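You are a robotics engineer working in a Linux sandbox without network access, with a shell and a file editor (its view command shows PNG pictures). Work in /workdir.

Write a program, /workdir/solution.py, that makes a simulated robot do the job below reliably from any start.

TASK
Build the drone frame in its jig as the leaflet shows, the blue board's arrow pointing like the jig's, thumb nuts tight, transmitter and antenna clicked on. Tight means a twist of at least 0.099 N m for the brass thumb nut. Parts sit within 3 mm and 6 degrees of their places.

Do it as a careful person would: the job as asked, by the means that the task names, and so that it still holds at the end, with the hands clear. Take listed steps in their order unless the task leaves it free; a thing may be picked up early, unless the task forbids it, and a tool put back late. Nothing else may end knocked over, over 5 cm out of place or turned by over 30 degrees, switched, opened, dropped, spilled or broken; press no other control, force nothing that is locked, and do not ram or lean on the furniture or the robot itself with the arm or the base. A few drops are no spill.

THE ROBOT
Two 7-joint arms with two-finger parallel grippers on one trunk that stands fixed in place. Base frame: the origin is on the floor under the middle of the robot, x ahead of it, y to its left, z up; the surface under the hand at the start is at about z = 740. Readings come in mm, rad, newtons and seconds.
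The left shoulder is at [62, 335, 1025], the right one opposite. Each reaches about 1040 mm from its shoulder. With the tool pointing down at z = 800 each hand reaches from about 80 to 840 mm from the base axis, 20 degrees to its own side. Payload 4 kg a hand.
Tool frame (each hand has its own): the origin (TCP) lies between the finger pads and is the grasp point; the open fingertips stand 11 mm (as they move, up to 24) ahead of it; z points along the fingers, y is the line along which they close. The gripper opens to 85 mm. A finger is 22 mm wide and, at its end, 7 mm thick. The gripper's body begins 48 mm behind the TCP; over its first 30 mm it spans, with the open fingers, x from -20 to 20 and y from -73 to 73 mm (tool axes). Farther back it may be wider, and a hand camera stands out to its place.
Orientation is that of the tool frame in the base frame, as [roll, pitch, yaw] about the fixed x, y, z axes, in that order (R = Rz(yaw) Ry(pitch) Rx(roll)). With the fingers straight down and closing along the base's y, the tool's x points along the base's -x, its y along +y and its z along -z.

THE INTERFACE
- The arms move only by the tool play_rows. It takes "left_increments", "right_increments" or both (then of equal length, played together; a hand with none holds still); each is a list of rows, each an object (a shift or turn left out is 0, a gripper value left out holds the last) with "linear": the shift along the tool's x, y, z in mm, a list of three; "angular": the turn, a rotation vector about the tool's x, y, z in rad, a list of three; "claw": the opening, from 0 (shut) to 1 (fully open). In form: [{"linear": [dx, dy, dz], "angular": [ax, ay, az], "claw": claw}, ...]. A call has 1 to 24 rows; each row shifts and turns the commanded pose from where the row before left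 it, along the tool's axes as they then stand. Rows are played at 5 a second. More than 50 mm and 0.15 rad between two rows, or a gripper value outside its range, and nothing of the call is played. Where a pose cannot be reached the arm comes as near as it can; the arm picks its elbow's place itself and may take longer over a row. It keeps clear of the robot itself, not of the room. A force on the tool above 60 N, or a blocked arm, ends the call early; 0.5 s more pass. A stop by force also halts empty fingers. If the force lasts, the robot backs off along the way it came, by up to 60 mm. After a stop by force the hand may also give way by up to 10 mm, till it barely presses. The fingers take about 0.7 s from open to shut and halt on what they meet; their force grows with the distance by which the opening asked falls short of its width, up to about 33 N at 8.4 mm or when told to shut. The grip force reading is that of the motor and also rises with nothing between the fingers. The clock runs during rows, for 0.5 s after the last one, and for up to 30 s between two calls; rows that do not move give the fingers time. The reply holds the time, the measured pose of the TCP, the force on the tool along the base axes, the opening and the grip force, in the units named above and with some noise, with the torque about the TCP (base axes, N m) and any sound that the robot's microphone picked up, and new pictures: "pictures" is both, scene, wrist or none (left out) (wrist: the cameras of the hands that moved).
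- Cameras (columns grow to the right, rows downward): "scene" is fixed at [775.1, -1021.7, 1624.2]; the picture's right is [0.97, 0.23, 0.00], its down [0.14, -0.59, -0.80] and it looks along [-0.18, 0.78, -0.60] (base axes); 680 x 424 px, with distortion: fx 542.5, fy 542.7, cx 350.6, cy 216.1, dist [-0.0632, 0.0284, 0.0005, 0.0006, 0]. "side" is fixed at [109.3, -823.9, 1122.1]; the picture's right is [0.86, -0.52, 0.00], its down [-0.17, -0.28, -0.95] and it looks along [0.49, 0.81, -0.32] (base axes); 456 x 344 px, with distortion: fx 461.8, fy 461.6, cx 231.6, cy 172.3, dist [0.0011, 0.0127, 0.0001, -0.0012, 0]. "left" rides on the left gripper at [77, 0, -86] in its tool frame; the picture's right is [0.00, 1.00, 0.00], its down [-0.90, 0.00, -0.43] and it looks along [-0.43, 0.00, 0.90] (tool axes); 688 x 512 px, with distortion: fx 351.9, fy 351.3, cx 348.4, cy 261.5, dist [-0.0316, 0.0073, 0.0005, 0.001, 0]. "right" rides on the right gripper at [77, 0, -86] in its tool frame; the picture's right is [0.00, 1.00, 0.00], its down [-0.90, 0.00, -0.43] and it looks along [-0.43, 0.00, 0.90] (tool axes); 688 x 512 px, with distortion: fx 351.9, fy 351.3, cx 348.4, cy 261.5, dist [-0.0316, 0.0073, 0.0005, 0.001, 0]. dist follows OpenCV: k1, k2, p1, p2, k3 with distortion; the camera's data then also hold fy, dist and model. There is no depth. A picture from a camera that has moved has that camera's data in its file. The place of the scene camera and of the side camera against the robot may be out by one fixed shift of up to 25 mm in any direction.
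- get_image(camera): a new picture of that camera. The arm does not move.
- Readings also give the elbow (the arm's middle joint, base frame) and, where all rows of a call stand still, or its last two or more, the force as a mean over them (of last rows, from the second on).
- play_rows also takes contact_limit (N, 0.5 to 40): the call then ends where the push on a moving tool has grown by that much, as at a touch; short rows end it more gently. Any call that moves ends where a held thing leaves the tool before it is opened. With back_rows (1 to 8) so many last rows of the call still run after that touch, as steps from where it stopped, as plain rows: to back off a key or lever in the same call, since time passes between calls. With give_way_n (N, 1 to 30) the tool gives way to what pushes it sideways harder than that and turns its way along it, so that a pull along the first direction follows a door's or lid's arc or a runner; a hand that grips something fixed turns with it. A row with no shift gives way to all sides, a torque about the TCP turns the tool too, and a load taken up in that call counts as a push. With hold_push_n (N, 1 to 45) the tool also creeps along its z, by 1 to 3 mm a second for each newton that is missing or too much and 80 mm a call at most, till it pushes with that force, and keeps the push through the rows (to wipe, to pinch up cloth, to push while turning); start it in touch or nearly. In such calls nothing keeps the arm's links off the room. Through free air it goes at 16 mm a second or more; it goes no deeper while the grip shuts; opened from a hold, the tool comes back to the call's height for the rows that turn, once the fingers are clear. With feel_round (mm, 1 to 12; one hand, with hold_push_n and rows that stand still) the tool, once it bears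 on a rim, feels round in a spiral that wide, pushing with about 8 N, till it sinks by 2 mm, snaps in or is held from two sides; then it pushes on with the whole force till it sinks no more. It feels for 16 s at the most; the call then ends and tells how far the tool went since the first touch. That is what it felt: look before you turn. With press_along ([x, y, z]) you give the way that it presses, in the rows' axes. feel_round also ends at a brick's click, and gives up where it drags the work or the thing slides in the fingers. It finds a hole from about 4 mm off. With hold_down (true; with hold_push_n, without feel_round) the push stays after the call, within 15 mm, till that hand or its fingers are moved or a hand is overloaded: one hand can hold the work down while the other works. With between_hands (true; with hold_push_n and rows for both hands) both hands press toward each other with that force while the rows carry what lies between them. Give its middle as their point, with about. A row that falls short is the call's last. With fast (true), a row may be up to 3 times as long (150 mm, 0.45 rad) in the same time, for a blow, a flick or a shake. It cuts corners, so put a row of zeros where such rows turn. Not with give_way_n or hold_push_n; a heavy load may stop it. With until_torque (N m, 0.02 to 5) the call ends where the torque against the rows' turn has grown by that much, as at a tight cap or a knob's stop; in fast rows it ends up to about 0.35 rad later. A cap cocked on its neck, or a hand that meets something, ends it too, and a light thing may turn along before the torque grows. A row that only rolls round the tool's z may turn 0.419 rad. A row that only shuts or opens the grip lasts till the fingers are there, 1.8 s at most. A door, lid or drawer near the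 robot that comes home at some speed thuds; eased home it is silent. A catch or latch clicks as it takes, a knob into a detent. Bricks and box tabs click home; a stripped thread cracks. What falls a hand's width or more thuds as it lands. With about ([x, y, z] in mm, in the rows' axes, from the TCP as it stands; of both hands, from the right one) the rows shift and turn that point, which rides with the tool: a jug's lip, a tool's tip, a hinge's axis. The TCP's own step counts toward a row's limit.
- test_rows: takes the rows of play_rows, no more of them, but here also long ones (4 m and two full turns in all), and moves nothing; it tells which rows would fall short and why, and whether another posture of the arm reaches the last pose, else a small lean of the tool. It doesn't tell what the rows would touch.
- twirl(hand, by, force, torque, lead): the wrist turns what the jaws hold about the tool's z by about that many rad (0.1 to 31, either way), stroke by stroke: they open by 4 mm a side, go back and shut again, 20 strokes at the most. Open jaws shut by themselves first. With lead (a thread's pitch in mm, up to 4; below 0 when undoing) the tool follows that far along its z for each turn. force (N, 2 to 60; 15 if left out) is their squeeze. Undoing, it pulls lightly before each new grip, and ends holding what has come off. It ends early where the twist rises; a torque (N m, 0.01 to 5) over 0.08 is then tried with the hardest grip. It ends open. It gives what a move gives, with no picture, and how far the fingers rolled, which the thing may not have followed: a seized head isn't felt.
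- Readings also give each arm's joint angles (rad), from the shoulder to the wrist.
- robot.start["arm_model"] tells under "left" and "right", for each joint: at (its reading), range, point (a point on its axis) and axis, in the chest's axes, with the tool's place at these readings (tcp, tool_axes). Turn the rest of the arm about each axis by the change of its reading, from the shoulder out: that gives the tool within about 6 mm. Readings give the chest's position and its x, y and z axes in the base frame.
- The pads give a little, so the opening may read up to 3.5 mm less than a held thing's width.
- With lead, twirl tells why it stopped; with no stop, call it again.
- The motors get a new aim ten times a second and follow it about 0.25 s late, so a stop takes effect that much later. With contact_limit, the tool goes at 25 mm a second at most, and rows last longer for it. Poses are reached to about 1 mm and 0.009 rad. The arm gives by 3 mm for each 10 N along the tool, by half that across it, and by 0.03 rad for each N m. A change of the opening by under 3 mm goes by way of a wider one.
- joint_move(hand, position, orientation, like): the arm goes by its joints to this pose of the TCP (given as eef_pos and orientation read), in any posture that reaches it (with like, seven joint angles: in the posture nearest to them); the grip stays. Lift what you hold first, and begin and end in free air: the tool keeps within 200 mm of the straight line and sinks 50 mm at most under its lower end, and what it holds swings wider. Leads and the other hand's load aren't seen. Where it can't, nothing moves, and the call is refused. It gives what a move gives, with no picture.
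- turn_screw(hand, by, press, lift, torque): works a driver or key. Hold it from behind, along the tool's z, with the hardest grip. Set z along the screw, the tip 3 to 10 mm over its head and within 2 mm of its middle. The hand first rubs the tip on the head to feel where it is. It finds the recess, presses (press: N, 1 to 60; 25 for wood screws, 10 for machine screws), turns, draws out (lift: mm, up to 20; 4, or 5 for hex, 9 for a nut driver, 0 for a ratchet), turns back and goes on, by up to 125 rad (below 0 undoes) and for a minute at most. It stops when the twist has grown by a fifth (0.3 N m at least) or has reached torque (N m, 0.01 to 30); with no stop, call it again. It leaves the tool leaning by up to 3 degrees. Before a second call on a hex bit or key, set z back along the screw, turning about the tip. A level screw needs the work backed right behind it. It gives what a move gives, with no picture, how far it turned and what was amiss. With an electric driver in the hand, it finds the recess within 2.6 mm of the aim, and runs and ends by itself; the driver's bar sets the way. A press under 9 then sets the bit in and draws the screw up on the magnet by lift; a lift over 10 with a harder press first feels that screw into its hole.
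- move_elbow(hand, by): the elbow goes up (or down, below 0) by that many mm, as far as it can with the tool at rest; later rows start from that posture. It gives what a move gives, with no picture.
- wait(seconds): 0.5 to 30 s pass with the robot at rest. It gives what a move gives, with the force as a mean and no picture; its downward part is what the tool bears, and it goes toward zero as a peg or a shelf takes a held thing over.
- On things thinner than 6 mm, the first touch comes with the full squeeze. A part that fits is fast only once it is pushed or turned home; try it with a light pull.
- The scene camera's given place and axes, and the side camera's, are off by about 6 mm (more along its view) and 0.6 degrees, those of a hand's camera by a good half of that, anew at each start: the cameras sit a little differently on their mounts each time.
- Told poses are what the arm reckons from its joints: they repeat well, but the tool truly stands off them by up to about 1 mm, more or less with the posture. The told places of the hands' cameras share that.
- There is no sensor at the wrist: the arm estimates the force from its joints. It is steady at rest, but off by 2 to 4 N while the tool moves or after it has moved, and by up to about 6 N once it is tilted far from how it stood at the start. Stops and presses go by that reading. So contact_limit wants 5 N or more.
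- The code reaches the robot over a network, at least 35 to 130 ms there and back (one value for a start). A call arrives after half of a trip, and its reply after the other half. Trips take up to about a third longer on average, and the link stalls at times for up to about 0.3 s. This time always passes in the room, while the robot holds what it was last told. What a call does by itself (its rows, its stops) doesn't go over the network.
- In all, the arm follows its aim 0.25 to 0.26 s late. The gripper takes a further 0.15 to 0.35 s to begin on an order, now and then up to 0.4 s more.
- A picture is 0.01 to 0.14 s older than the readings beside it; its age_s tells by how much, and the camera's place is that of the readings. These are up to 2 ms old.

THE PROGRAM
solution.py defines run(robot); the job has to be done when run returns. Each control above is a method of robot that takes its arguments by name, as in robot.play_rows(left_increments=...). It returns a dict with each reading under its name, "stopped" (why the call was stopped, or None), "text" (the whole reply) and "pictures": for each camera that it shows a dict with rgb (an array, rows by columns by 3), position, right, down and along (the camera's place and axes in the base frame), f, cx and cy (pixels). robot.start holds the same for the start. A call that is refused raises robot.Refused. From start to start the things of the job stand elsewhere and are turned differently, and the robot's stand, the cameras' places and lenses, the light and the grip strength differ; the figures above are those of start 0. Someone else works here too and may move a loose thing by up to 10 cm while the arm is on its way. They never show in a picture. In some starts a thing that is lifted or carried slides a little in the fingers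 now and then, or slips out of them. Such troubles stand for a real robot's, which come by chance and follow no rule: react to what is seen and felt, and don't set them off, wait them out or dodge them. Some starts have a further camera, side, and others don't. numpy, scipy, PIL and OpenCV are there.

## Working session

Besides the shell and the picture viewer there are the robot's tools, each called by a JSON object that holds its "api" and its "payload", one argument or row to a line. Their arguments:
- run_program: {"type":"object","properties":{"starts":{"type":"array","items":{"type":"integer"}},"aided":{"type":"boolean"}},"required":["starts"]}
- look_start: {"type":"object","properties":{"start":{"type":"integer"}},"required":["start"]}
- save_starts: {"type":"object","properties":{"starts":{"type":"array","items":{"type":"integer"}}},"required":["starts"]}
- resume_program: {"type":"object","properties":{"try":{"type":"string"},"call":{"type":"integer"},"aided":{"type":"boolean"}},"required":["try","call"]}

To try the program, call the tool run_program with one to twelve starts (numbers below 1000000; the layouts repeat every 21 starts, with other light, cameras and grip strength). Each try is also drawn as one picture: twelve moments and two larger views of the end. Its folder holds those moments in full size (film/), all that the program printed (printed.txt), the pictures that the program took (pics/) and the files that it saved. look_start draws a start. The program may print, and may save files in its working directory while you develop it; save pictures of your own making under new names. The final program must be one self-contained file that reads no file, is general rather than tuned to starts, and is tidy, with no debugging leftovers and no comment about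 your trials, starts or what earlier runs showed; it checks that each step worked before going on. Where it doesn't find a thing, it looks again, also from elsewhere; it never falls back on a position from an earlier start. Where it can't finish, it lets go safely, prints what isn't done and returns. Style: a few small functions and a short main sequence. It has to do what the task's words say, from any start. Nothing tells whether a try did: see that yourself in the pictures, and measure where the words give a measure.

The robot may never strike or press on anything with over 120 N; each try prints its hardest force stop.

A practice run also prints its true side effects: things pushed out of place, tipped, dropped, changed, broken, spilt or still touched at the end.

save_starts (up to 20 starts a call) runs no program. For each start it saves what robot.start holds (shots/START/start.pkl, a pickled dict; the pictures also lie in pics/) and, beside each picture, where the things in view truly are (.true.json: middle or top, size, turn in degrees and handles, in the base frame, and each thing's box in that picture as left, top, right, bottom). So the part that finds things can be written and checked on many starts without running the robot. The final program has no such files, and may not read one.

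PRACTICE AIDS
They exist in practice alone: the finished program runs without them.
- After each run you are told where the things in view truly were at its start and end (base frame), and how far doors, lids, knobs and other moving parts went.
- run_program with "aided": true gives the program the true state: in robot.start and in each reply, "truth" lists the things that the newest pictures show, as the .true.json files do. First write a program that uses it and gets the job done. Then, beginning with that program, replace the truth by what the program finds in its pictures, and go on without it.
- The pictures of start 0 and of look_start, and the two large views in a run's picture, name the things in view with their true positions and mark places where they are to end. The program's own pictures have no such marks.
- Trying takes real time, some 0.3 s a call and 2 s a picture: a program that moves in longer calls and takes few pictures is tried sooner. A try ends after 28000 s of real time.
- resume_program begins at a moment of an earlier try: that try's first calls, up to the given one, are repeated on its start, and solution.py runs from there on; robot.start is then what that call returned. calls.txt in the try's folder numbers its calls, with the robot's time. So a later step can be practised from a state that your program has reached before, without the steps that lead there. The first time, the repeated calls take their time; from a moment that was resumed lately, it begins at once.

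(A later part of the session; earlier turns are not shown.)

```bash
cd /workdir && cat src/a_geometry.py src/b_parts.py src/e_hand.py
```

```text
"""Builds the drone frame in its jig, step by step as the leaflet shows.

Every part has a small solid model. Parts are found by their colours in the hand cameras' pictures and
located by fitting the model's edges. Poses are 4 x 4 matrices; lengths are in mm, angles in rad.
"""
import re
from collections import Counter, namedtuple
from contextlib import contextmanager, suppress
from functools import cache, cached_property
from itertools import product

import cv2
import numpy as np
from scipy.linalg import block_diag
from scipy.spatial.transform import Rotation

X, Y, Z = np.eye(3)
RANDOM = np.random.default_rng(0)


class Failed(Exception):
    """A step did not work, but may be tried again."""


class Lost(Exception):
    """The job cannot be finished."""


# ---------------------------------------------------------------- poses

def pose(position=(0, 0, 0), rotvec=(0, 0, 0)):
    out = np.eye(4)
    out[:3, :3] = cv2.Rodrigues(np.array(rotvec, float))[0]
    out[:3, 3] = position
    return out


def turn(rotvec):
    return pose(rotvec=rotvec)


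def inverse(frame):
    out = np.eye(4)
    out[:3, :3] = frame[:3, :3].T
    out[:3, 3] = -frame[:3, 3] @ frame[:3, :3]
    return out


def apply(frame, points):
    return np.asarray(points, float) @ frame[:3, :3].T + frame[:3, 3]


def nudged(frame, step):
    """The frame shifted by step[:3] and turned by step[3:] about its own origin."""
    out = turn(step[3:]) @ frame
    out[:3, 3] = frame[:3, 3] + step[:3]
    return out


def difference(goal, frame):
    """The step that nudges frame onto goal."""
    spin = Rotation.from_matrix(goal[:3, :3] @ frame[:3, :3].T).as_rotvec()
    return np.r_[goal[:3, 3] - frame[:3, 3], spin]


def norm(vectors):
    return np.sqrt(np.square(vectors).sum(-1))


def unit(vectors):
    return vectors / (norm(vectors)[..., None] + 1e-9)


def wrapped(angle):
    return (angle + np.pi) % (2 * np.pi) - np.pi


def angle(a, b):
    return np.arccos(np.clip((a * b).sum(-1), -1, 1))


def swing(start, end):
    """The shortest turn from one direction to another."""
    return unit(np.cross(start, end)) * angle(start, end)


def tilt(frames):
    return angle(frames[..., :3, 2], Z)


# ---------------------------------------------------------------- solid models

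def block(paint, x, y, half_x, half_y, low, high, corner=0.0):
    return paint, (x, y, half_x, half_y, corner, low, high)


def rod(paint, x, y, radius, low, high):
    return block(paint, x, y, radius, radius, low, high, radius)


def mirrored(solid, signs=((1, 1), (1, -1))):
    paint, (x, y, *rest) = solid
    return [(paint, (a * x, b * y, *rest)) for a, b in signs]


CORNERS = np.array([(1, 1), (-1, 1), (-1, -1), (1, -1)])


def fourfold(solid):
    return mirrored(solid, CORNERS)


def arrow(paint, y, z, tail, neck, tip, shaft, head):
    side = [(tail, shaft), (neck, shaft), (neck, head)]
    outline = [(x, -w) for x, w in side] + [(tip, 0)] + side[::-1]
    return paint, np.array([(x, y + w, z) for x, w in outline], float)


def spread(length, step, least=0):
    """Evenly spaced fractions of a length."""
    count = max(least, int(length / step + 0.63))
    return (np.arange(count) + 0.5) / max(count, 1)


def outline(solid, step):
    """Points round a solid's ground plan, and their outward normals."""
    x, y, half_x, half_y, corner = solid[:5]
    hubs = (x, y) + CORNERS * (half_x - corner, half_y - corner)
    points, normals = [], []
    for k in range(4):
        arc = (k + spread(corner * np.pi / 2, step, 3 * (corner > 1))) * np.pi / 2
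        along = spread(norm(hubs[k] - hubs[k - 1]), step)[:, None]
        angles = np.r_[np.full(len(along), k * np.pi / 2), arc]
        normals.append(np.c_[np.cos(angles), np.sin(angles)])
        centres = np.r_[hubs[k - 1] + along * (hubs[k] - hubs[k - 1]), np.tile(hubs[k], (len(arc), 1))]
        points.append(centres + corner * normals[-1])
    return np.vstack(points), np.vstack(normals)


def plan_distance(solids, x, y):
    """Signed distance from the solids' ground plans."""
    dx = np.abs(x - solids[:, 0]) - solids[:, 2] + solids[:, 4]
    dy = np.abs(y - solids[:, 1]) - solids[:, 3] + solids[:, 4]
    return np.hypot(np.maximum(dx, 0), np.maximum(dy, 0)) + np.minimum(np.maximum(dx, dy), 0) - solids[:, 4]


def distance(solids, points):
    """Signed distance of each point from the nearest solid."""
    flat = plan_distance(solids, points[:, :1], points[:, 1:2])
    up = np.maximum(solids[:, 5] - points[:, 2:], points[:, 2:] - solids[:, 6])
    return (np.hypot(np.maximum(flat, 0), np.maximum(up, 0)) + np.minimum(np.maximum(flat, up), 0)).min(1)


def hidden(solids, points, eye):
    """Tells for each point whether a solid lies between it and the eye."""
    rays = eye - points + 1e-9
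    low = np.c_[solids[:, :2] - solids[:, 2:4], solids[:, 5]]
    high = np.c_[solids[:, :2] + solids[:, 2:4], solids[:, 6]]
    enter, leave = 0.0, 1.0
    for k in range(3):
        a, b = ((side[:, k] - points[:, k, None]) / rays[:, k, None] for side in (low, high))
        enter, leave = np.maximum(enter, np.minimum(a, b)), np.minimum(leave, np.maximum(a, b))
    i, j = np.nonzero(enter < leave)
    start, ray = points[i, :2], rays[i, :2]
    nearest = ((solids[j, :2] - start) * ray).sum(1) / (ray * ray).sum(1)
    out = np.zeros(len(points), bool)
    for t in (np.clip(nearest, enter[i, j], leave[i, j]), (enter[i, j] + leave[i, j]) / 2):
        out[i[plan_distance(solids[j], *(start + t[:, None] * ray).T) < 0]] = True
    return out


class Shape:
    """A rigid thing made of upright rounded blocks, with holes and printed arrows. Only a share of its rims may be sharp."""

    def __init__(self, pieces, arrows=(), step=2.0, sharp=1.0):
        self.pieces, self.arrows, self.sharp = pieces, arrows, sharp
        self.solids = np.array([solid for paint, solid in pieces if paint != "hole"], float)
        rims = [self.rim(paint, solid, top, step) for paint, solid in pieces if paint for top in (1, 0)]
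        self.rims = np.vstack([np.zeros((0, 10))] + rims + [self.printed(corners, step) for _, corners in arrows])
        self.flanks = np.array([(*(s[:2] + signs * (s[2:4] - s[4])), s[5] + f * (s[6] - s[5]), s[4], *signs)
                                for s in (np.array(solid) for paint, solid in pieces if paint not in (None, "hole"))
                                for signs in CORNERS for f in spread(s[6] - s[5], step, 1)] * 2)
        self.skin = np.vstack([np.c_[ring, np.full(len(ring), z)] for s in self.solids
                               for ring in [outline(s, 5)[0]]
                               for z in np.linspace(s[5], s[6], 2 + int((s[6] - s[5]) / 5))])
        self.middle = (self.skin.min(0) + self.skin.max(0)) / 2
        self.radius = norm(self.skin - self.middle).max()
        self.flip = pose(2 * self.middle * Z, X * np.pi)

    @cached_property
    def patches(self):
        """Some points on each paint, and some on the upper edges."""
        found = {"edge": [self.rims[self.rims[:, 8] > 0, :3] + 0.15 * self.rims[self.rims[:, 8] > 0, 6:9]]}
        holes = np.array([solid for paint, solid in self.pieces if paint == "hole"]).reshape(-1, 7)
        for paint, solid in self.pieces:
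            ring, normals = outline(solid, 2)
            plan = solid[:2] + RANDOM.uniform(-1, 1, (int(solid[2] * solid[3]), 2)) * solid[2:4]
            plan = plan[plan_distance(np.array([solid]), *plan.T) < -0.5]
            points = np.vstack([np.c_[plan, np.full(len(plan), solid[6] + 0.15)]]
                               + [np.c_[ring + 0.1 * normals, np.full(len(ring), z)]
                                  for z in np.arange(solid[5] + 1.5, solid[6] - 1, 3)])
            points = points[(distance(self.solids, points) > 0) & (distance(self.solids, points + 4 * Z) > 0)
                            & (plan_distance(holes, points[:, :1], points[:, 1:2]) > 0.5).all(1)]
            for ink, corners in self.arrows:
                inked = np.array([cv2.pointPolygonTest(np.float32(corners[:, :2]), p[:2], False) > 0 for p in points])
                found.setdefault(ink, []).append(points[inked > 0])
                points = points[inked == 0]
            if paint not in (None, "hole"):
                found.setdefault(paint, []).append(points)
        if len(holes) and self.radius < 25:
            found["hole"] = [holes[:, [0, 1, 6]] + (*corner * 0.4, 0.15) for corner in CORNERS]
        return {paint: RANDOM.permutation(np.vstack(points))[:70 if paint == "edge" else 35]
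                for paint, points in found.items()}

    def rim(self, paint, solid, top, step):
        """Rows of point, tangent, way out of the material and weight along an upper or lower edge."""
        ring, normals = outline(solid, step)
        ones, up = np.ones(len(ring)), 2 * top - 1
        points = np.c_[ring, solid[5 + top] * ones]
        out = np.c_[-normals if paint == "hole" else normals, up * ones]
        weight = (2 if paint == "hole" else 1) * (1 if solid[5 + top] else 0.3)
        rows = np.c_[points, -normals[:, 1], normals[:, 0], 0 * ones, out, weight * ones]
        if paint == "hole":
            return rows
        rows[distance(self.solids, points + out * 0.1) < 0, 8] *= -1
        return rows[distance(self.solids, points + out * (0.1, 0.1, -0.1)) > 0]

    @staticmethod
    def printed(corners, step):
        return np.array([(*(a + f * (b - a)), *unit(b - a), *Z, 1) for a, b in zip(corners, np.roll(corners, 1, 0))
                         for f in spread(norm(b - a), step * 0.7)])

    def edges(self, eye):
        """The rims, and the upright outlines as they are seen from eye; those not there have no weight."""
        hubs, radius, signs = self.flanks[:, :3], self.flanks[:, 3], self.flanks[:, 4:]
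        to_eye = eye[:2] - hubs[:, :2]
        side = np.repeat((1, -1), len(hubs) // 2)
        bearing = np.arctan2(to_eye[:, 1], to_eye[:, 0]) + side * np.arccos(np.minimum(radius / norm(to_eye), 1))
        out = np.c_[np.cos(bearing), np.sin(bearing), 0 * bearing]
        steep = np.minimum(1.4 * norm(to_eye) / norm(eye - hubs), 1)
        weight = (out[:, :2] * signs >= 0).all(1) * (norm(to_eye) > radius + 5) * steep
        flanks = np.c_[hubs + radius[:, None] * out, np.tile(Z, (len(hubs), 1)), out, weight]
        return np.vstack([self.rims, flanks])


# ---------------------------------------------------------------- the kit

TABLE = 740.0
BED = 24.0
STUD = np.array([42.0, 21.0])
PIN = 15.25
ENDS = ((1, 1), (-1, 1))


def motor_arm(paint):
    return Shape([block("grey", 34, 0, 54, 6.29, 0, 5, 2), rod("hole", 0, 0, 2.1, 0, 5), rod("hole", -15, 0, 1.7, 0, 5),
                  rod("metal", 88.1, 0, 14.9, 0, 5), rod(paint, 88.1, 0, 13.85, 8.2, 20.7),
                  rod("orange", 88.1, 0, 11.8, 20.7, 20.8), rod("metal", 88.1, 0, 2.5, 20.8, 34),
                  block("black", 47, 0, 27, 2.95, 5, 5.9),
                  block("black", 28.05, 0, 4.1, 6.43, 0, 5.9), block("black", 58.1, 0, 4.1, 6.43, 0, 5.9)])


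SHAPES = {
    "jig": Shape([block("white", 0, 0, 124.77, 112.28, 0, 9.2, 10.5), block("grey", 0, 0, 68, 17.82, 9.2, 23.8),
                  *mirrored(block("grey", 76.2, 0, 9.1, 33.2, 9.2, 23.8), ENDS),
                  *mirrored(block("grey", 83.2, 0, 2.77, 33.9, 9.2, 28.2), ENDS),
                  *mirrored(block("grey", 86.05, 0, 0.15, 34.13, 9.2, 29.9), ENDS),
                  *fourfold(block("grey", 76.2, 31.7, 9.1, 2.2, 9.2, 28.2)),
                  *fourfold(block("grey", 76.55, 33.98, 9.45, 0.15, 9.2, 29.9)),
                  *fourfold(rod("grey", 98.57, 88.41, 10.8, 9.2, 26.8))],
                 [arrow("orange", -85, 9.2, -29.9, 3.1, 29.8, 7.1, 20.2),
                  arrow("orange", 0, 9.2, 91.1, 107.6, 120.8, 3.5, 10.2)], step=3),
    "finger pads": Shape([*mirrored(block("black", -0.8, 46.75, 9.8, 4.15, -24, 10.65)),
                          *mirrored(block(None, 0, 58, 7.5, 8, -30, 5)), *mirrored(block(None, 0, 56, 14, 15, -60, -22))],
                         step=1),
    "leaflet": Shape([block(None, 0, 150, 211, 150, -9, 0), block(None, 0, 150, 175, 150, -120, 0),
                      block("red", -164, 137, 9, 7, 0, 0.1), block("brass", -133, 84, 7, 7, 0, 0.1),
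                      block("teal", 21, 61, 8, 5, 0, 0.1), block("teal", 143, 46, 8, 5, 0, 0.1)]),
    "bottom plate": Shape([block("black", 0, 0, 80.1, 29, 0, 3, 6), *fourfold(rod("metal", *STUD, 2, 3, 49.6)),
                           *fourfold(rod("metal", 32.36, 9.51, 1.35, 3, 6.8))]),
    "orange arm": motor_arm("orange metal"),
    "silver arm": motor_arm("metal"),
    "middle plate": Shape([block("grey", 0, 0, 79.1, 28.1, 0, 2, 5.4), *fourfold(rod("hole", *STUD, 2.1, 0, 2)),
                           *fourfold(rod("brass", PIN, PIN, 1.95, 2, 21.2)),
                           *mirrored(rod("faint", -66, 10, 1.44, 2, 8.1))]),
    "transmitter": Shape([block("metal", 0, 0, 13.1, 14.1, 0, 10, 2.45), rod("brass", -5, 0, 2.5, 10, 15.5),
                          *mirrored(rod("hole", 0, 10, 1.7, 0, 10))], step=1.5),
    "red board": Shape([block("red", 0, 0, 20.6, 20.6, 0, 6.5, 4.35), *fourfold(rod("hole", PIN, PIN, 2.05, 0, 6.5))]),
    "blue board": Shape([block("blue", 0, 0, 19.46, 19.46, 3.1, 5, 3), block("metal", -16, 0, 3.54, 4.27, 5, 7),
                         *fourfold(rod("white", PIN, PIN, 3.8, 0, 7.5)), *fourfold(rod("hole", PIN, PIN, 2.2, 0, 7.5)),
                         *mirrored(block("white", 0, 16.5, 9, 3, 3.1, 7.7))],
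                        [arrow("white", 0, 5.1, -6.24, 5.87, 16.08, 2.77, 7.74)]),
    "spacer": Shape([rod("purple", 0, 0, 5.45, 0, 30), rod("hole", 0, 0, 2.17, 0, 30)], step=1.2),
    "camera": Shape([*mirrored(rod("orange", 0, 21, 8.4, 0, 18)), *mirrored(rod("hole", 0, 21, 5.93, 0, 18)),
                     *mirrored(block("orange", 15, 13.55, 8.86, 2.83, 0, 18)), block("black", 13, 0, 8.9, 10.75, 0.5, 19),
                     block(None, 27.5, 0, 5, 6.5, 3.5, 16.5)], step=1.5),
    "top plate": Shape([block("grey", 0, 0, 52.1, 28.1, 0, 2, 5.4), block("teal", 0, 0, 25.85, 17.93, 2, 3.7, 0.5),
                        *fourfold(rod("hole", *STUD, 2.1, 0, 2))]),
    "nut": Shape([rod("brass", 0, 0, 7.75, 3.3, 10.5), rod("brass", 0, 0, 5.7, 0, 3.3), rod("hole", 0, 0, 2.2, 0, 10.5)],
                 step=1.2),
    "antenna": Shape([rod("brass", 0, 0, 5.9, 0, 12.8), rod("black", 0, 0, 1.86, 12.8, 44),
                      rod("red", 0, 0, 7.9, 44, 56.3)], step=1.5, sharp=0.7),
}
# How many ways round a part fits its seat.
WAYS = {"bottom plate": 2, "top plate": 2, "red board": 4, "spacer": 16, "nut": 16, "antenna": 16}
ARMS = ("orange arm", "silver arm")
CLICKING = ("transmitter", "antenna")
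FASTENED = (*CLICKING, "nut")


def ways_round(kind, seat):
    return [seat @ turn(Z * yaw) for yaw in np.linspace(0, 2 * np.pi, WAYS.get(kind, 1), endpoint=False)]


def fingertip(gap):
    """How far the fingertips stand ahead of the TCP."""
    return np.sqrt(57.5 ** 2 - (gap / 2 - 5.7) ** 2) - 32.9


@cache
def gripper(gap, whole=True):
    """The hand in the tool frame, or just as much of it as its own camera sees."""
    tip, inner = fingertip(gap), gap / 2
    pieces = [piece for half_x, near, far, low, high in (
        (11, inner, inner + 7.3, tip - 37.5, tip), (7.5, inner + 7, inner + 13, tip - 22, tip - 6.5),
        (8, inner + 7, inner + 17, tip - 38, tip - 22),
        (14, inner + 1, inner + 23, tip - 44, tip - 37), (15, inner + 3, inner + 32, tip - 56, tip - 44),
        (20, inner + 4, min(inner + 42, 73), -60, tip - 52), (20, 0, 60, -100, -48))
        for piece in mirrored(block(None, 0, (near + far) / 2, half_x, (far - near) / 2, low, high))]
    body = [rod(None, 0, 0, 45, -260, -100), block(None, 68, 0, 31, 22, -165, -82), block(None, -43, 0, 12, 20, -120, -82)]
    return Shape(pieces + body * whole)


# ---------------------------------------------------------------- moving

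DOWN = turn(X * np.pi)
CRUISE = TABLE + 130
UPPER_ARM, FOREARM, WRIST, REACH = 420.8, 314.4, 309.5, 724.0
POSTURE = [0, 0.5, 0, 1.5, 0, 1.1, 0]


def upright(position, yaw, lean=(0, 0, 0)):
    """A tool pose with the fingers down and the camera on the side that yaw points to, then leaned."""
    return pose(position, lean) @ turn(Z * yaw) @ DOWN


def attitude(tool):
    """The position, yaw and lean that make this tool pose."""
    lean = swing(-Z, tool[:3, 2])
    level = turn(-lean) @ tool
    return np.r_[tool[:3, 3], np.arctan2(level[1, 0], level[0, 0]), lean]


def raised(frame, by):
    return pose(Z * by) @ frame


class Hand:
    """One arm. Its aim is the pose it was last told, tool the pose it reads, hold the held part's pose in the tool."""

    def __init__(self, robot, side):
        self.robot, self.side, self.heard = robot, side, ""
        self.held = self.hold = self.source = None
        self.note(robot.start)
        model = robot.start["arm_model"][side]
        self.shoulder = np.add(robot.start["chest position"], model["point"][1])
        self.sense = np.sign(model["axis"][6][2])
        self.aim, self.claw, self.fence, self.stuck = self.tool, 1.0, 720.0, False
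        self.mount = inverse(self.tool) @ camera_pose(robot.start["pictures"][side])
        self.mounting = Guess(pose(), 1e-4, 1e-6)
        self.rest = upright((500, 1.5 * self.shoulder[1], TABLE + 200), 0)

    def note(self, reply):
        position, angles, self.gap, self.force, self.joints = (np.array(reply[f"{self.side}_{name}"])[()] for name in (
            "eef_pos", "orientation", "finger_gap", "wrist_force", "joint angles"))
        self.tool = pose(position, Rotation.from_euler("xyz", angles).as_rotvec())
        self.reply, self.heard = reply, self.heard + str(reply.get("heard", ""))
        if self.held:
            self.held.pose = self.tool @ self.hold

    def order(self, control, **arguments):
        try:
            self.note(getattr(self.robot, control)(**arguments))
        except self.robot.Refused as refusal:
            self.aim = self.tool
            raise Failed(f"{control} was refused: {refusal}") from None

    def call(self, control, **arguments):
        self.order(control, hand=self.side, **arguments)
        trace("play", self, control, arguments)
        self.aim, self.claw = self.tool, min(self.gap / 85, 1.0) if control == "twirl" else self.claw

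    def play(self, poses, **options):
        """Goes through the poses, one a row. Tells whether nothing stopped it."""
        for first in range(0, len(poses), 24):
            rows = []
            for goal in poses[first:first + 24]:
                step, self.aim = difference(inverse(self.aim) @ goal, pose()), goal
                rows.append({"linear": step[:3].round(4).tolist(), "angular": step[3:].round(6).tolist(),
                             "claw": self.claw})
            self.order("play_rows", **{f"{self.side}_increments": rows}, **options)
            trace("play", self, len(rows), options)
            if self.held and (self.gap < 85 * self.claw + 0.8 or "left the tool" in str(self.reply["stopped"])):
                part, self.held, self.aim = self.held, None, self.tool
                raise Failed(f"the {part.kind} slipped out of the fingers")
            if self.reply["stopped"] or norm(difference(self.aim, self.tool) * (1, 1, 1, 200, 200, 200)) > 15:
                self.aim, self.stuck = self.tool, not self.reply["stopped"] and not options
                return False
        return True

    def line(self, goal, stride=45.0):
        step = difference(goal, self.aim)
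        count = int(max(norm(step[:3]) / stride, norm(step[3:]) / 0.14)) + 1
        return [nudged(self.aim, step * (k + 1) / count) for k in range(count)]

    def move(self, goal, within=None):
        """Goes straight to the goal through free air; if asked, corrects until it is that near."""
        for _ in range(8 if within else 1):
            if not self.play(self.line(goal)):
                raise Failed(f"the {self.side} arm was stopped")
            self.aim = nudged(self.aim, difference(self.tool, self.aim) * np.repeat((0.55, 0.2), 3))
            if norm(difference(goal, self.tool)[:2]) < (within or 0):
                break

    def lower(self, by, limit=6, stride=2.0):
        """Goes down by so much, or until it touches. Tells how far it fell short."""
        goal, bottom = raised(self.aim, -by), self.tool[2, 3] - by
        self.play(self.line(goal, max(stride, abs(by) / 22)) + [goal], contact_limit=limit)
        return self.tool[2, 3] - bottom

    def feel_in(self, push, width):
        """Rubs the held part round on what it rests on, until it sinks."""
        self.play([self.aim] * 2, hold_push_n=push, feel_round=width, press_along=(-self.aim[2, :3]).tolist())
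        self.aim = self.tool

    def azimuth(self, point):
        return np.arctan2(point[1] - self.shoulder[1], point[0] - self.shoulder[0])

    def wrist(self, tools):
        return tools[..., :3, 3] - WRIST * tools[..., :3, 2] - self.shoulder

    def strain(self, tools):
        """How awkward these tool poses are for the arm with its elbow up; 99 or more where it cannot take them."""
        wrist, (x, y, z) = self.wrist(tools), np.moveaxis(tools[..., :3, :3], -1, 0)
        reach, side = norm(wrist), unit(np.cross(Z, wrist))
        along = np.clip((reach ** 2 + FOREARM ** 2 - UPPER_ARM ** 2) / (2 * reach * FOREARM), -1, 1)[..., None]
        forearm = along * unit(wrist) + np.sqrt(1 - along ** 2) * np.cross(side, unit(wrist))
        hinge = unit(np.cross(forearm, z))
        lean, twist, flex = angle(-Z, z), angle(side, hinge), angle(forearm, z)
        roll = np.maximum(angle(hinge, -y), np.abs(np.arctan2((x * side).sum(-1), -(y * side).sum(-1))))
        cramped = np.maximum(380 - norm(wrist[..., :2]), 0) / 100 + np.maximum(0.5 - flex, 0) / 0.3
        return (1.3 * lean ** 2 + twist ** 2 / 2 + (roll / 2.8) ** 4 + (1 + lean) * cramped ** 2
                + 99 * ((reach > REACH) | (reach < 245) | (lean > 1.1) | (roll > 2.7) | (twist > 1.7) | (flex > 1.95)))

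    def drawn_in(self, tool):
        """The pose, pulled toward the shoulder if it is out of reach."""
        wrist = self.wrist(tool)
        return pose(-unit(wrist * (1, 1, 0)) * max(norm(wrist) - REACH - 4, 0)) @ tool

    def travel(self, goal):
        """Goes up, over and down to the goal, this side of the fence, turning the way that the wrist can."""
        self.straighten()
        start, end = attitude(self.aim), attitude(goal)
        roll = self.sense * self.joints[6] - self.azimuth(end) + self.azimuth(start)
        end[3] = start[3] + wrapped(roll + end[3] - start[3]) - roll
        stops = np.array([start] * 3 + [end] * 3)
        stops[1:5, 2] = max(start[2], end[2])
        if norm(end[:2] - start[:2]) > 12 or norm(end[3:] - start[3:]) > 0.12:
            hang = self.tool[2, 3] - self.held.skin[:, 2].min() if self.held else 0
            stops[1:5, 2] = max(stops[1, 2], CRUISE, CRUISE + hang - 38)
            stops[2:4, 0] = np.minimum(stops[2:4, 0], self.fence)
        poses = []
        for a, b in zip(stops, stops[1:]):
            spin = abs(b[3] - a[3]) + norm(b[4:] - a[4:])
            count = int(np.ceil(max(norm(b[:3] - a[:3]) / (28 if self.held else 45), spin / 0.145)))
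            poses += [self.drawn_in(upright(p[:3], p[3], p[4:])) for p in np.linspace(a, b, count + 1)[1:]]
        if not self.play(poses):
            raise Failed(f"the {self.side} arm does not get there")
        self.aim = nudged(self.aim, difference(self.tool, self.aim) * np.repeat((0.7, 0.4), 3))

    def straighten(self):
        """Lifts an elbow that has drifted; an arm that is wound up or at its limits takes its resting posture."""
        if abs(self.joints[2]) > 0.75:
            with suppress(Failed):
                self.call("move_elbow", by=150)
        if self.stuck or not self.held and (np.abs(self.joints[:5:2]).max() > 2.1 or self.joints[5] < 0):
            clear = pose((min(self.fence - self.aim[0, 3], 0), 0, max(CRUISE + 100 - self.aim[2, 3], 0))) @ self.aim
            self.play(self.line(raised(self.aim, 40)))
            self.play(self.line(self.drawn_in(clear)))
            self.stuck = False
            self.call("joint_move", position=(self.rest[:3, 3] + 40 * Z).tolist(), orientation=[np.pi, 0, 0], like=POSTURE)

    def retreat(self):
        """Loosens the fingers and rises."""
        if self.claw * 85 < self.gap - 1 or self.gap < 4:
            self.open(self.gap + 9)
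        if self.aim[2, 3] < CRUISE - 1:
            self.play(self.line(self.drawn_in(raised(self.aim, CRUISE - self.aim[2, 3]))))

    def park(self):
        if norm(difference(self.rest, self.tool)) > 30:
            self.travel(self.rest)

    def open(self, gap, wait=True):
        self.claw, self.held = float(np.clip(gap / 85, 0, 1)), None
        self.play([self.aim] * 2 * wait)

    def look(self):
        self.play([self.aim])
        picture = self.robot.get_image(camera=self.side)["pictures"][self.side]
        trace("picture", self, picture)
        return View(self, picture)

    def look_at(self, point, away, yaw=0.0):
        """Takes a picture of a point from that far, leaning outward as much as the reach demands."""
        for lean in np.arange(0, 1, 0.1):
            tool = upright((0, 0, 0), yaw, lean * unit(np.cross(point - self.shoulder, Z)))
            tool = pose(point - apply(tool, self.mount[:3, 3] + away * unit(Z - 0.2 * X))) @ tool
            if norm(self.wrist(tool)) < REACH - 30 and tool[0, 3] < self.fence + 0.5 * (tool[2, 3] - CRUISE - 40):
                break
        self.travel(raised(tool, max(CRUISE - tool[2, 3], 0)))
        return self.look()
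```

```bash
cd /workdir && cat src/f_bench.py src/g_planning.py
```

```text
# ---------------------------------------------------------------- the bench

def seat_at(x, y, z, yaw=0.0):
    return pose((x, y, BED + z), Z * yaw)


def arm_seat(corner):
    return seat_at(*corner * STUD, 3, np.arctan2(*(corner * (np.cos(0.8727), np.sin(0.8727)))[::-1]))


# The leaflet's steps: each part and its seat in the jig, whose arrow is its x axis.
STEPS = [("bottom plate", seat_at(0, 0, 0)),
         *(("orange arm", arm_seat(corner)) for corner in CORNERS if corner[0] > 0),
         *(("silver arm", arm_seat(corner)) for corner in CORNERS if corner[0] < 0),
         ("middle plate", seat_at(0, 0, 8)), ("transmitter", seat_at(-66, 0, 10)),
         ("red board", seat_at(0, 0, 11)), ("blue board", seat_at(0, 0, 17.2)),
         *(("spacer", seat_at(*corner * STUD, 10)) for corner in CORNERS),
         ("camera", seat_at(STUD[0], 0, 10)), ("top plate", seat_at(0, 0, 40)),
         *(("nut", seat_at(*corner * STUD, 42)) for corner in CORNERS), ("antenna", seat_at(-71, 0, 20))]

SURVEY = [(420, 470), (640, 470), (870, 470), (870, 280), (640, 280), (870, 95), (640, 95), (400, 95), (420, 280)]


class Bench:
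    """The two hands, and where everything is. A part is built in, loose, or astray: to be looked for."""

    def __init__(self, robot):
        self.hands = [Hand(robot, side) for side in ("left", "right")]
        self.fixed, self.built, self.loose, self.astray = [], [], [], []
        self.jig, self.views, self.tried = None, [], []

    @property
    def things(self):
        return self.fixed + self.built + self.loose

    @property
    def frame(self):
        """The pose that the seats go by: the jig's, give or take the bottom plate's play in it."""
        return self.built[0].pose @ inverse(self.built[0].seat) if self.built else self.jig.pose

    @property
    def todo(self):
        return [(kind, seat) for kind, seat in STEPS
                if not any(part.kind == kind and np.allclose(part.seat[:, 3], seat[:, 3]) for part in self.built)]

    def file(self, part, group, seat=None):
        for parts in (self.built, self.loose, self.astray):
            parts[:] = [other for other in parts if other is not part] + [part] * (parts is group)
        part.seat = seat

    @contextmanager
    def handling(self, *parts):
        """After a trouble, these parts may be anywhere."""
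        try:
            yield
        except Failed:
            for part in parts:
                self.file(part, self.astray)
            raise

    def seat_of(self, part, above=2.2, awry=0.065):
        """The open seat in which the part sits, at most that far above it and that much awry, if there is one."""
        ways = [way for kind, seat in self.todo if kind == part.kind for way in ways_round(kind, seat)]
        for way, off in sorted(((way, difference(part.pose, self.frame @ way)) for way in ways), key=lambda pair: abs(pair[1][5])):
            if norm(off[:2]) < 2.3 and -3 < off[2] < above and norm(off[3:] * (1, 1, WAYS.get(part.kind) != 16)) < awry:
                return way
        return None

    def missing(self, kind):
        return sum(step == kind for step, _ in STEPS) - sum(thing.kind == kind for thing in self.things)

    def use(self, hand):
        for other in self.hands:
            if other is not hand:
                other.park()
        return hand

    def survey(self, hand):
        self.use(hand).open(85, wait=False)
        views = [hand.look_at(np.array([x, y * np.sign(hand.shoulder[1]), TABLE]) + RANDOM.uniform(-15, 15, 3), 335)
                 for x, y in SURVEY]
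        for view in views:
            view.error.expect(0.5, 0.0015)
        self.views = [view for view in self.views if view.hand is not hand] + views
        return views

    def get_ready(self):
        """Finds the jig, calibrates each hand's camera on it, and finds the leaflet and the parts."""
        for hand in self.hands:
            views = self.survey(hand)
            hand.grey = table_colour(views)
            hand.edge = table_edge(views, np.sign(hand.shoulder[1]))
            self.jig = self.jig or next(iter(detect("jig", 1, views, []) or detect("jig", 1, self.survey(hand), [])), None)
            if not self.jig:
                raise Failed("the jig is not found")
            self.calibrate(hand, views)
        self.home, self.fixed = self.jig.pose, [self.jig, find_leaflet(self.jig, self.views)]
        for hand in self.hands:
            hand.fence = self.fixed[1].pose[0, 3] - 45
        for kind in list(MARKS)[1:]:
            self.take_stock(kind, self.views)
        trace("found", self.things)

    def calibrate(self, hand, views):
        """The jig, seen from all round, tells how the camera is turned on its mount; the finger pads tell where it sits."""
        point = self.jig.middle + 50 * unit((hand.shoulder - self.jig.middle) * (1, 1, 0))
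        views = [view for view in views if view.sees(self.jig.middle[None])[0]]
        for yaw, away in ((-2, 250), (0, 230), (2, 250)):
            views.append(hand.look_at(point, away, hand.azimuth(point) + yaw))
            views[-1].error.expect(0.7, 0.001)
        level = pose((*self.jig.pose[:2, 3], TABLE), Z * np.arctan2(*self.jig.pose[1::-1, 0]))
        self.jig.expect((10, 10, 0.5), (0.002, 0.002, 0.1), level)
        hand.mounting.expect((3, 3, 6), 0.006)
        fit([self.jig], views, (), (20, 20, 14, 14, 10, 8, 5, 3, 2, 2))
        trace("calibrated", self.jig, difference(hand.mounting.pose, pose()), agreement(self.jig, views))
        view, pads = views[-1], Thing("finger pads", views[-1].tool, 1e-4, 1e-6)
        view.fingers, view.error = pads.shape, Guess(pose(), 1e-4, 1e-6)
        hand.mounting.expect(2, 1e-6)
        fit([pads], [view], (), (8, 6, 4, 3, 2, 2))
        trace("pads", difference(hand.mounting.pose, hand.mounting.expected))
        hand.mounting.expect(1e-4, 1e-6)

    def take_stock(self, kind, views, hints=()):
        """Adds those missing parts of this kind that the pictures show."""
        found = detect(kind, self.missing(kind), views, self.things, hints)
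        for part in found:
            seat = None if kind in FASTENED else self.seat_of(part)
            self.file(part, self.loose if seat is None else self.built, seat)
        return found

    def find(self, kind, hints=()):
        """Looks over the whole table for a part of this kind."""
        for hand in sorted(self.hands, key=lambda hand: sum(norm(hand.shoulder - hint[:3, 3]) for hint in hints)) * 2:
            if self.take_stock(kind, self.survey(hand), hints):
                return
        raise Lost(f"a {kind} is not to be found")

    def find_again(self, part):
        """Looks round the spot where a part last was, and then everywhere."""
        spot = np.r_[part.middle[:2], TABLE]
        hand = self.use(min(self.hands, key=lambda hand: norm(hand.shoulder - spot)))
        hand.open(85, wait=False)
        views = [hand.look_at(spot + (100, 0, 0) + (*corner * (45, 60), 0), 280) for corner in CORNERS]
        for view in views:
            view.error.expect(0.2, 0.0007)
        hints = [part.pose] + [self.frame @ seat for kind, seat in self.todo if kind == part.kind == self.todo[0][0]]
        if not self.take_stock(part.kind, views, hints) and self.missing(part.kind):
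            self.find(part.kind, hints)
        trace("again", [thing for thing in self.built[-1:] + self.loose[-1:] if thing.kind == part.kind][::-1])
        self.astray.remove(part)

    def measure(self, view):
        """Locates the jig and what is built in it, as this picture has them."""
        self.jig.expect((3, 3, 1), (0.004, 0.004, 0.01), self.home)
        for body, reaches in (([self.jig], (14, 9, 5, 3, 2)), ([p for p in self.built if "arm" not in p.kind], (5, 3, 2, 2))):
            for part in self.built:
                part.expect((0.7, 0.7, 0.1), (0.001, 0.001, 0.01), self.jig.pose @ part.seat)
            if body:
                fit(body, [view], self.things, reaches)
        trace("measured", self.jig, difference(self.frame, self.jig.pose))
        for part in self.built[1:]:
            if part.kind not in FASTENED and absent(part, view, self.things):
                self.file(part, self.astray)
                raise Failed(f"a {part.kind} has left its seat")

    def clutter(self, points):
        """How many of the lower points no picture shows with bare table, or flat wood, behind them."""
        views = sorted(self.views, key=lambda view: norm(view.camera[:3, 3] - points[0]))[:6]
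        points = points[points[:, 2] < TABLE + 95]
        flat = [view.paint_at(points, "grey") + view.paint_at(points, "wood") * (points[:, 2] > TABLE + 12) for view in views]
        return (np.max(flat, 0) < 0.55).sum()


# ---------------------------------------------------------------- choosing grips

LENGTHWISE, CROSSWISE, ANY_WAY = (0, np.pi), (np.pi / 2, -np.pi / 2), tuple(np.arange(16) * np.pi / 8)
ARM_HOLDS = [(12, 0, LENGTHWISE, 12.6, 0.8, 5, 0), (43, 0, LENGTHWISE, 12.6, 0.8, 5, 1), (88.1, 0, ANY_WAY, 29.8, 1.5, 20, 2),
             (88.1, 0, CROSSWISE, 27.7, 9, 28, 2.5)]

# Where a part can be held: x, y, the hand's yaws, width, height of the fingertips and of the part there, drawback.
HOLDS = {"bottom plate": [(x, 0, [yaw], 46, 14, 49, 0.5 + x * np.cos(yaw) / 84) for x in (-42, 42) for yaw in LENGTHWISE],
         "middle plate": [*((x, 0, LENGTHWISE, 34.4, 6, 21, 0) for x in (-PIN, PIN)),
                          *((0, y, CROSSWISE, 34.4, 6, 21, 0) for y in (-PIN, PIN)), (0, 0, ANY_WAY[2::4], 47, 7, 21, 0.5)],
         "top plate": [(x, 0, LENGTHWISE, 56.2, -4, 2, abs(x) / 30) for x in range(-42, 43, 7)],
         "orange arm": ARM_HOLDS, "silver arm": ARM_HOLDS,
         "transmitter": [(0, 0, LENGTHWISE, 28.2, 2, 10, 0), (0, 0, CROSSWISE, 26.2, 2, 10, 0.5)],
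         "red board": [(0, 0, LENGTHWISE + CROSSWISE, 41.2, 0.8, 6.5, 0)],
         "blue board": [(0, 0, LENGTHWISE, 39, 0.8, 7.7, 0), (0, 0, CROSSWISE, 39, 0.8, 6, 1)],
         "spacer": [(0, 0, ANY_WAY, 10.9, 15, 30, 0)], "nut": [(0, 0, ANY_WAY, 16, 3, 10.5, 0)],
         "camera": [(0, 0, LENGTHWISE, 58.8, 5, 18, 0), (21.5, 0, LENGTHWISE, 32.8, 5, 18, 1),
                    *((0, y, CROSSWISE, 16.8, 3, 18, 2) for y in (-28.5, 28.5))],
         "antenna": [(0, 0, ANY_WAY, 16, 41, 56, 0)]}
PITCHES = (0, 0.2, -0.2, 0.4, -0.4, 0.6, -0.6, 0.8, -0.8, 1.0, -1.0)
DETOUR = 3.0

Grip = namedtuple("Grip", "number pose width low drawback")
Plan = namedtuple("Plan", "cost hand grip seat")


@cache
def pad_pose(width, height, pitch):
    """The pitched tool pose that has the pads' lowest corner at z = 0 and, up to that height, their middle at x = 0."""
    pitched = turn(Y * pitch) @ DOWN
    pad = apply(pitched, [(a, 0, fingertip(width) - b) for a in range(-11, 12) for b in range(30)])
    bottom = pad[:, 2].min()
    return pose((-pad[pad[:, 2] < bottom + height, 0].mean(), 0, -bottom)) @ pitched


def grips(part):
    """Tool poses in the part's frame. A toppled part is taken at the same spots, from the side that now is up."""
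    found, toppled, floor = [], tilt(part.pose) > 0.6, part.skin[:, 2].min()
    for x, y, yaws, width, low, high, drawback in HOLDS[part.kind]:
        for yaw in np.add(yaws, np.arctan2(*part.pose[2, 1::-1]) * (toppled and yaws is ANY_WAY)):
            spot, height, over = pose((x, y, low), Z * yaw), high - low, low
            if toppled:
                spot = spot @ pose(Z * height / 2, Y * np.arctan2(*(part.pose @ spot)[2, ::2]))
                level = (part.pose @ spot)[2, 3] - floor
                depth = np.clip(level - 0.8, 2, 7)
                spot, height, over = spot @ pose(-Z * depth), round(1.5 * depth), level - depth
            for pitch in PITCHES:
                found.append(Grip(len(found), spot @ pad_pose(width, height, pitch), width, over, drawback + abs(pitch)))
    return found


def upset(kind, grip):
    """How far from upright a part that is held so is laid down: not at all, so little that it rights itself, or on its side."""
    lean, most = np.pi - tilt(grip), 1.08 if grip[2, 0] > 0 else 0.86
    least = max(lean - most, 0) + 0.03 * (lean > most)
    return least if least < (0.1 if kind in ("spacer", "antenna") else 0.4) else np.clip(1.3, least, lean)


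def crowding(tool, gap, things):
    """How far the hand cuts into the room it should keep; it keeps the more, the farther from its fingertips."""
    hand, tip = gripper(round(gap)), fingertip(gap)
    things = [thing for thing in things if norm(thing.middle - tool[:3, 3]) < thing.shape.radius + 130]
    skin = np.r_[hand.skin[::7], hand.skin[hand.skin[:, 2] > tip - 8]]
    own = apply(tool, skin)
    others = apply(inverse(tool), np.vstack([thing.skin[::2] for thing in things if thing.shape.radius < 100] + [Z]))
    room = np.r_[np.minimum(clearance(own, things), own[:, 2] - TABLE), distance(hand.solids, others)]
    return max(np.max(np.clip((tip - np.r_[skin[:, 2], others[:, 2]] - 12) / 12, 0, 10) - room), 0)


def hindrance(bench, tool, grip, views):
    """The cost of what the hand would meet there: known things, other things, and wood right under the fingertips."""
    cut = crowding(tool, grip.width + 11, bench.things)
    clutter = bench.clutter(apply(tool, gripper(round(grip.width + 11)).skin[::3]))
    soles = apply(tool, [(x, side * (grip.width / 2 + y), fingertip(grip.width) - 3)
                         for x, y, side in product(range(-13, 14, 2), (5, 11), (-1, 1))])
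    wood = np.mean([view.paint_at(soles, "wood") > 0.5 for view in views]) if len(views) and grip.low < 0 else 0
    return cut * (cut + 1) + np.sqrt(clutter) / 5 + 12 * wood


def best_plan(bench, part, seats, last=None, views=()):
    """The handiest way to take a part: straight to one of the seats, or else to lay it down somewhere."""
    choices = grips(part)
    numbers, poses, _, _, drawbacks = map(np.array, zip(*choices))
    leans, tools = np.pi - tilt(poses), part.pose @ poses
    awry = 5 * leans + 99 * (leans > (0.01 if part.kind in FASTENED else 0.41))
    detour = DETOUR + np.minimum(leans, 1) ** 2 + 4 * np.array([upset(part.kind, grip) for grip in poses])
    for tool in bench.tried:
        drawbacks += 1.5 * (norm(tools[:, :3, 3] - tool[:3, 3]) < 20) * (tools[:, :3, 1] @ tool[:3, 1]) ** 6
    plans = []
    for hand in bench.hands:
        taking = drawbacks + hand.strain(tools) + 0.3 * (norm(difference(hand.rest, hand.tool)) < 30)
        taking -= 0.8 * (numbers == last.grip.number) + 0.4 if last and hand is last.hand else 0
        for goal in [*seats, None]:
            costs = taking + (detour if goal is None else awry + hand.strain(bench.frame @ goal @ poses))
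            plans += [Plan(cost, hand, grip, goal) for cost, grip in zip(costs, choices) if cost < 90]
    best, at_pick = Plan(90, None, None, None), {}
    for plan in sorted(plans, key=lambda plan: plan.cost):
        grip = plan.grip
        if plan.cost >= best.cost:
            break
        if grip.number not in at_pick:
            at_pick[grip.number] = hindrance(bench, part.pose @ grip.pose, grip, views)
        cost = plan.cost + at_pick[grip.number]
        if cost < best.cost and plan.seat is not None:
            cost += 2 * crowding(bench.frame @ plan.seat @ grip.pose, grip.width + 8, bench.things) ** 2
        best = min(best, plan._replace(cost=cost - 0.1), key=lambda plan: plan.cost)
    trace("plan", part, best.cost, best.hand and best.hand.side, best.grip and best.grip.pose, best.seat is not None, len(at_pick))
    if not best.hand:
        raise Failed(f"the {part.kind} cannot be gripped")
    return best


def vantage(hand, part, near):
    """A high tool pose that shows the part from as different a side as can be from the pose near it."""
    def merit(tool):
        camera = tool @ hand.mount
        local = apply(inverse(camera), part.skin)
        behind = hidden(gripper(85, False).solids, apply(inverse(tool), part.skin), (hand.mount @ hand.mounting.pose)[:3, 3])
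        seen = ((np.abs(local[:, :2]) < local[:, 2:] * (0.85, 0.6)).all(1) & ~behind).mean()
        parallax = norm(unit(camera[:3, 3] - part.middle) - unit((near @ hand.mount)[:3, 3] - part.middle))
        return 2 * seen + parallax - 9 * (norm(hand.wrist(tool)) > REACH or tool[0, 3] > max(hand.fence, near[0, 3]))

    sideways = (-70, -35, 0, 35, 70) if near[0, 3] < hand.fence else (0,)
    return max((pose((x, y, CRUISE - near[2, 3])) @ near for x, y in product(range(-105, 71, 35), sideways)), key=merit)


def vacant(bench, load, tools, things, room):
    """Tells whether the table is bare under and round these points, and nothing is in the way of these (tool, gap)."""
    ground = load * (1, 1, 0) + Z * (TABLE + 1)
    return clearance(ground, things).min() > room \
        and not bench.clutter(np.vstack([ground + (*corner * room / 2, 0) for corner in CORNERS] + [ground])) \
        and all(crowding(tool, gap + 3, things) < 4 and bench.clutter(apply(tool, gripper(round(gap)).skin[::3])) < 40 - room
                for tool, gap in tools)


def free_place(bench, hand):
    """A pose for the held part on bare table, in easy reach of both hands: upright, or else with its top toward them."""
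    part, grip, fingers = hand.held, inverse(hand.hold), gripper(round(hand.gap + 9)).skin
    others = [thing for thing in bench.things if thing is not part]
    stance = turn(unit(swing(grip[:3, 2], -Z)) * upset(part.kind, grip)) @ pose(-part.shape.middle)
    height = TABLE - apply(stance, np.vstack([part.shape.skin, apply(grip, fingers)]))[:, 2].min()
    places = np.array([pose((x, y, height), Z * yaw) @ stance
                       for x, y, yaw in product(range(320, 720, 25), range(-350, 351, 25), ANY_WAY)])
    costs = norm(places[:, :2, 3] - (450, 0)) / 150 + hand.strain(places @ grip) + 1.5 * places[:, 0, 2]
    for room, place in product((30, 14), places[np.argsort(costs)][:(costs < 90).sum()]):
        if vacant(bench, apply(place, part.shape.skin[::3]), [(place @ grip, hand.gap + 9)], others, room):
            return place
    return hand.source


def lying_on(bench, part):
    """A loose part that clearly lies on this one, if there is one."""
    base = part.shape.solids[:1]
    for other in part.near(bench.loose, 0):
        underside = apply(inverse(part.pose), other.skin[other.shape.skin[:, 2] == 0])
        over = plan_distance(base, *underside.T[:2]) < 0
        if over.mean() > 0.03 and underside[over, 2].mean() > base[0, 6] - 0.5 and tilt(part.pose) < 0.6:
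            return other
    return None


def in_the_way(bench):
    """A loose part that stands where the frame is to be built, if there is one."""
    frame = [Thing(kind, bench.jig.pose @ seat) for kind, seat in bench.todo if kind in ("bottom plate", *ARMS)]
    return next((part for part in bench.loose if part.shape.radius < 40 and clearance(part.skin, frame).min() < 25), None)
```

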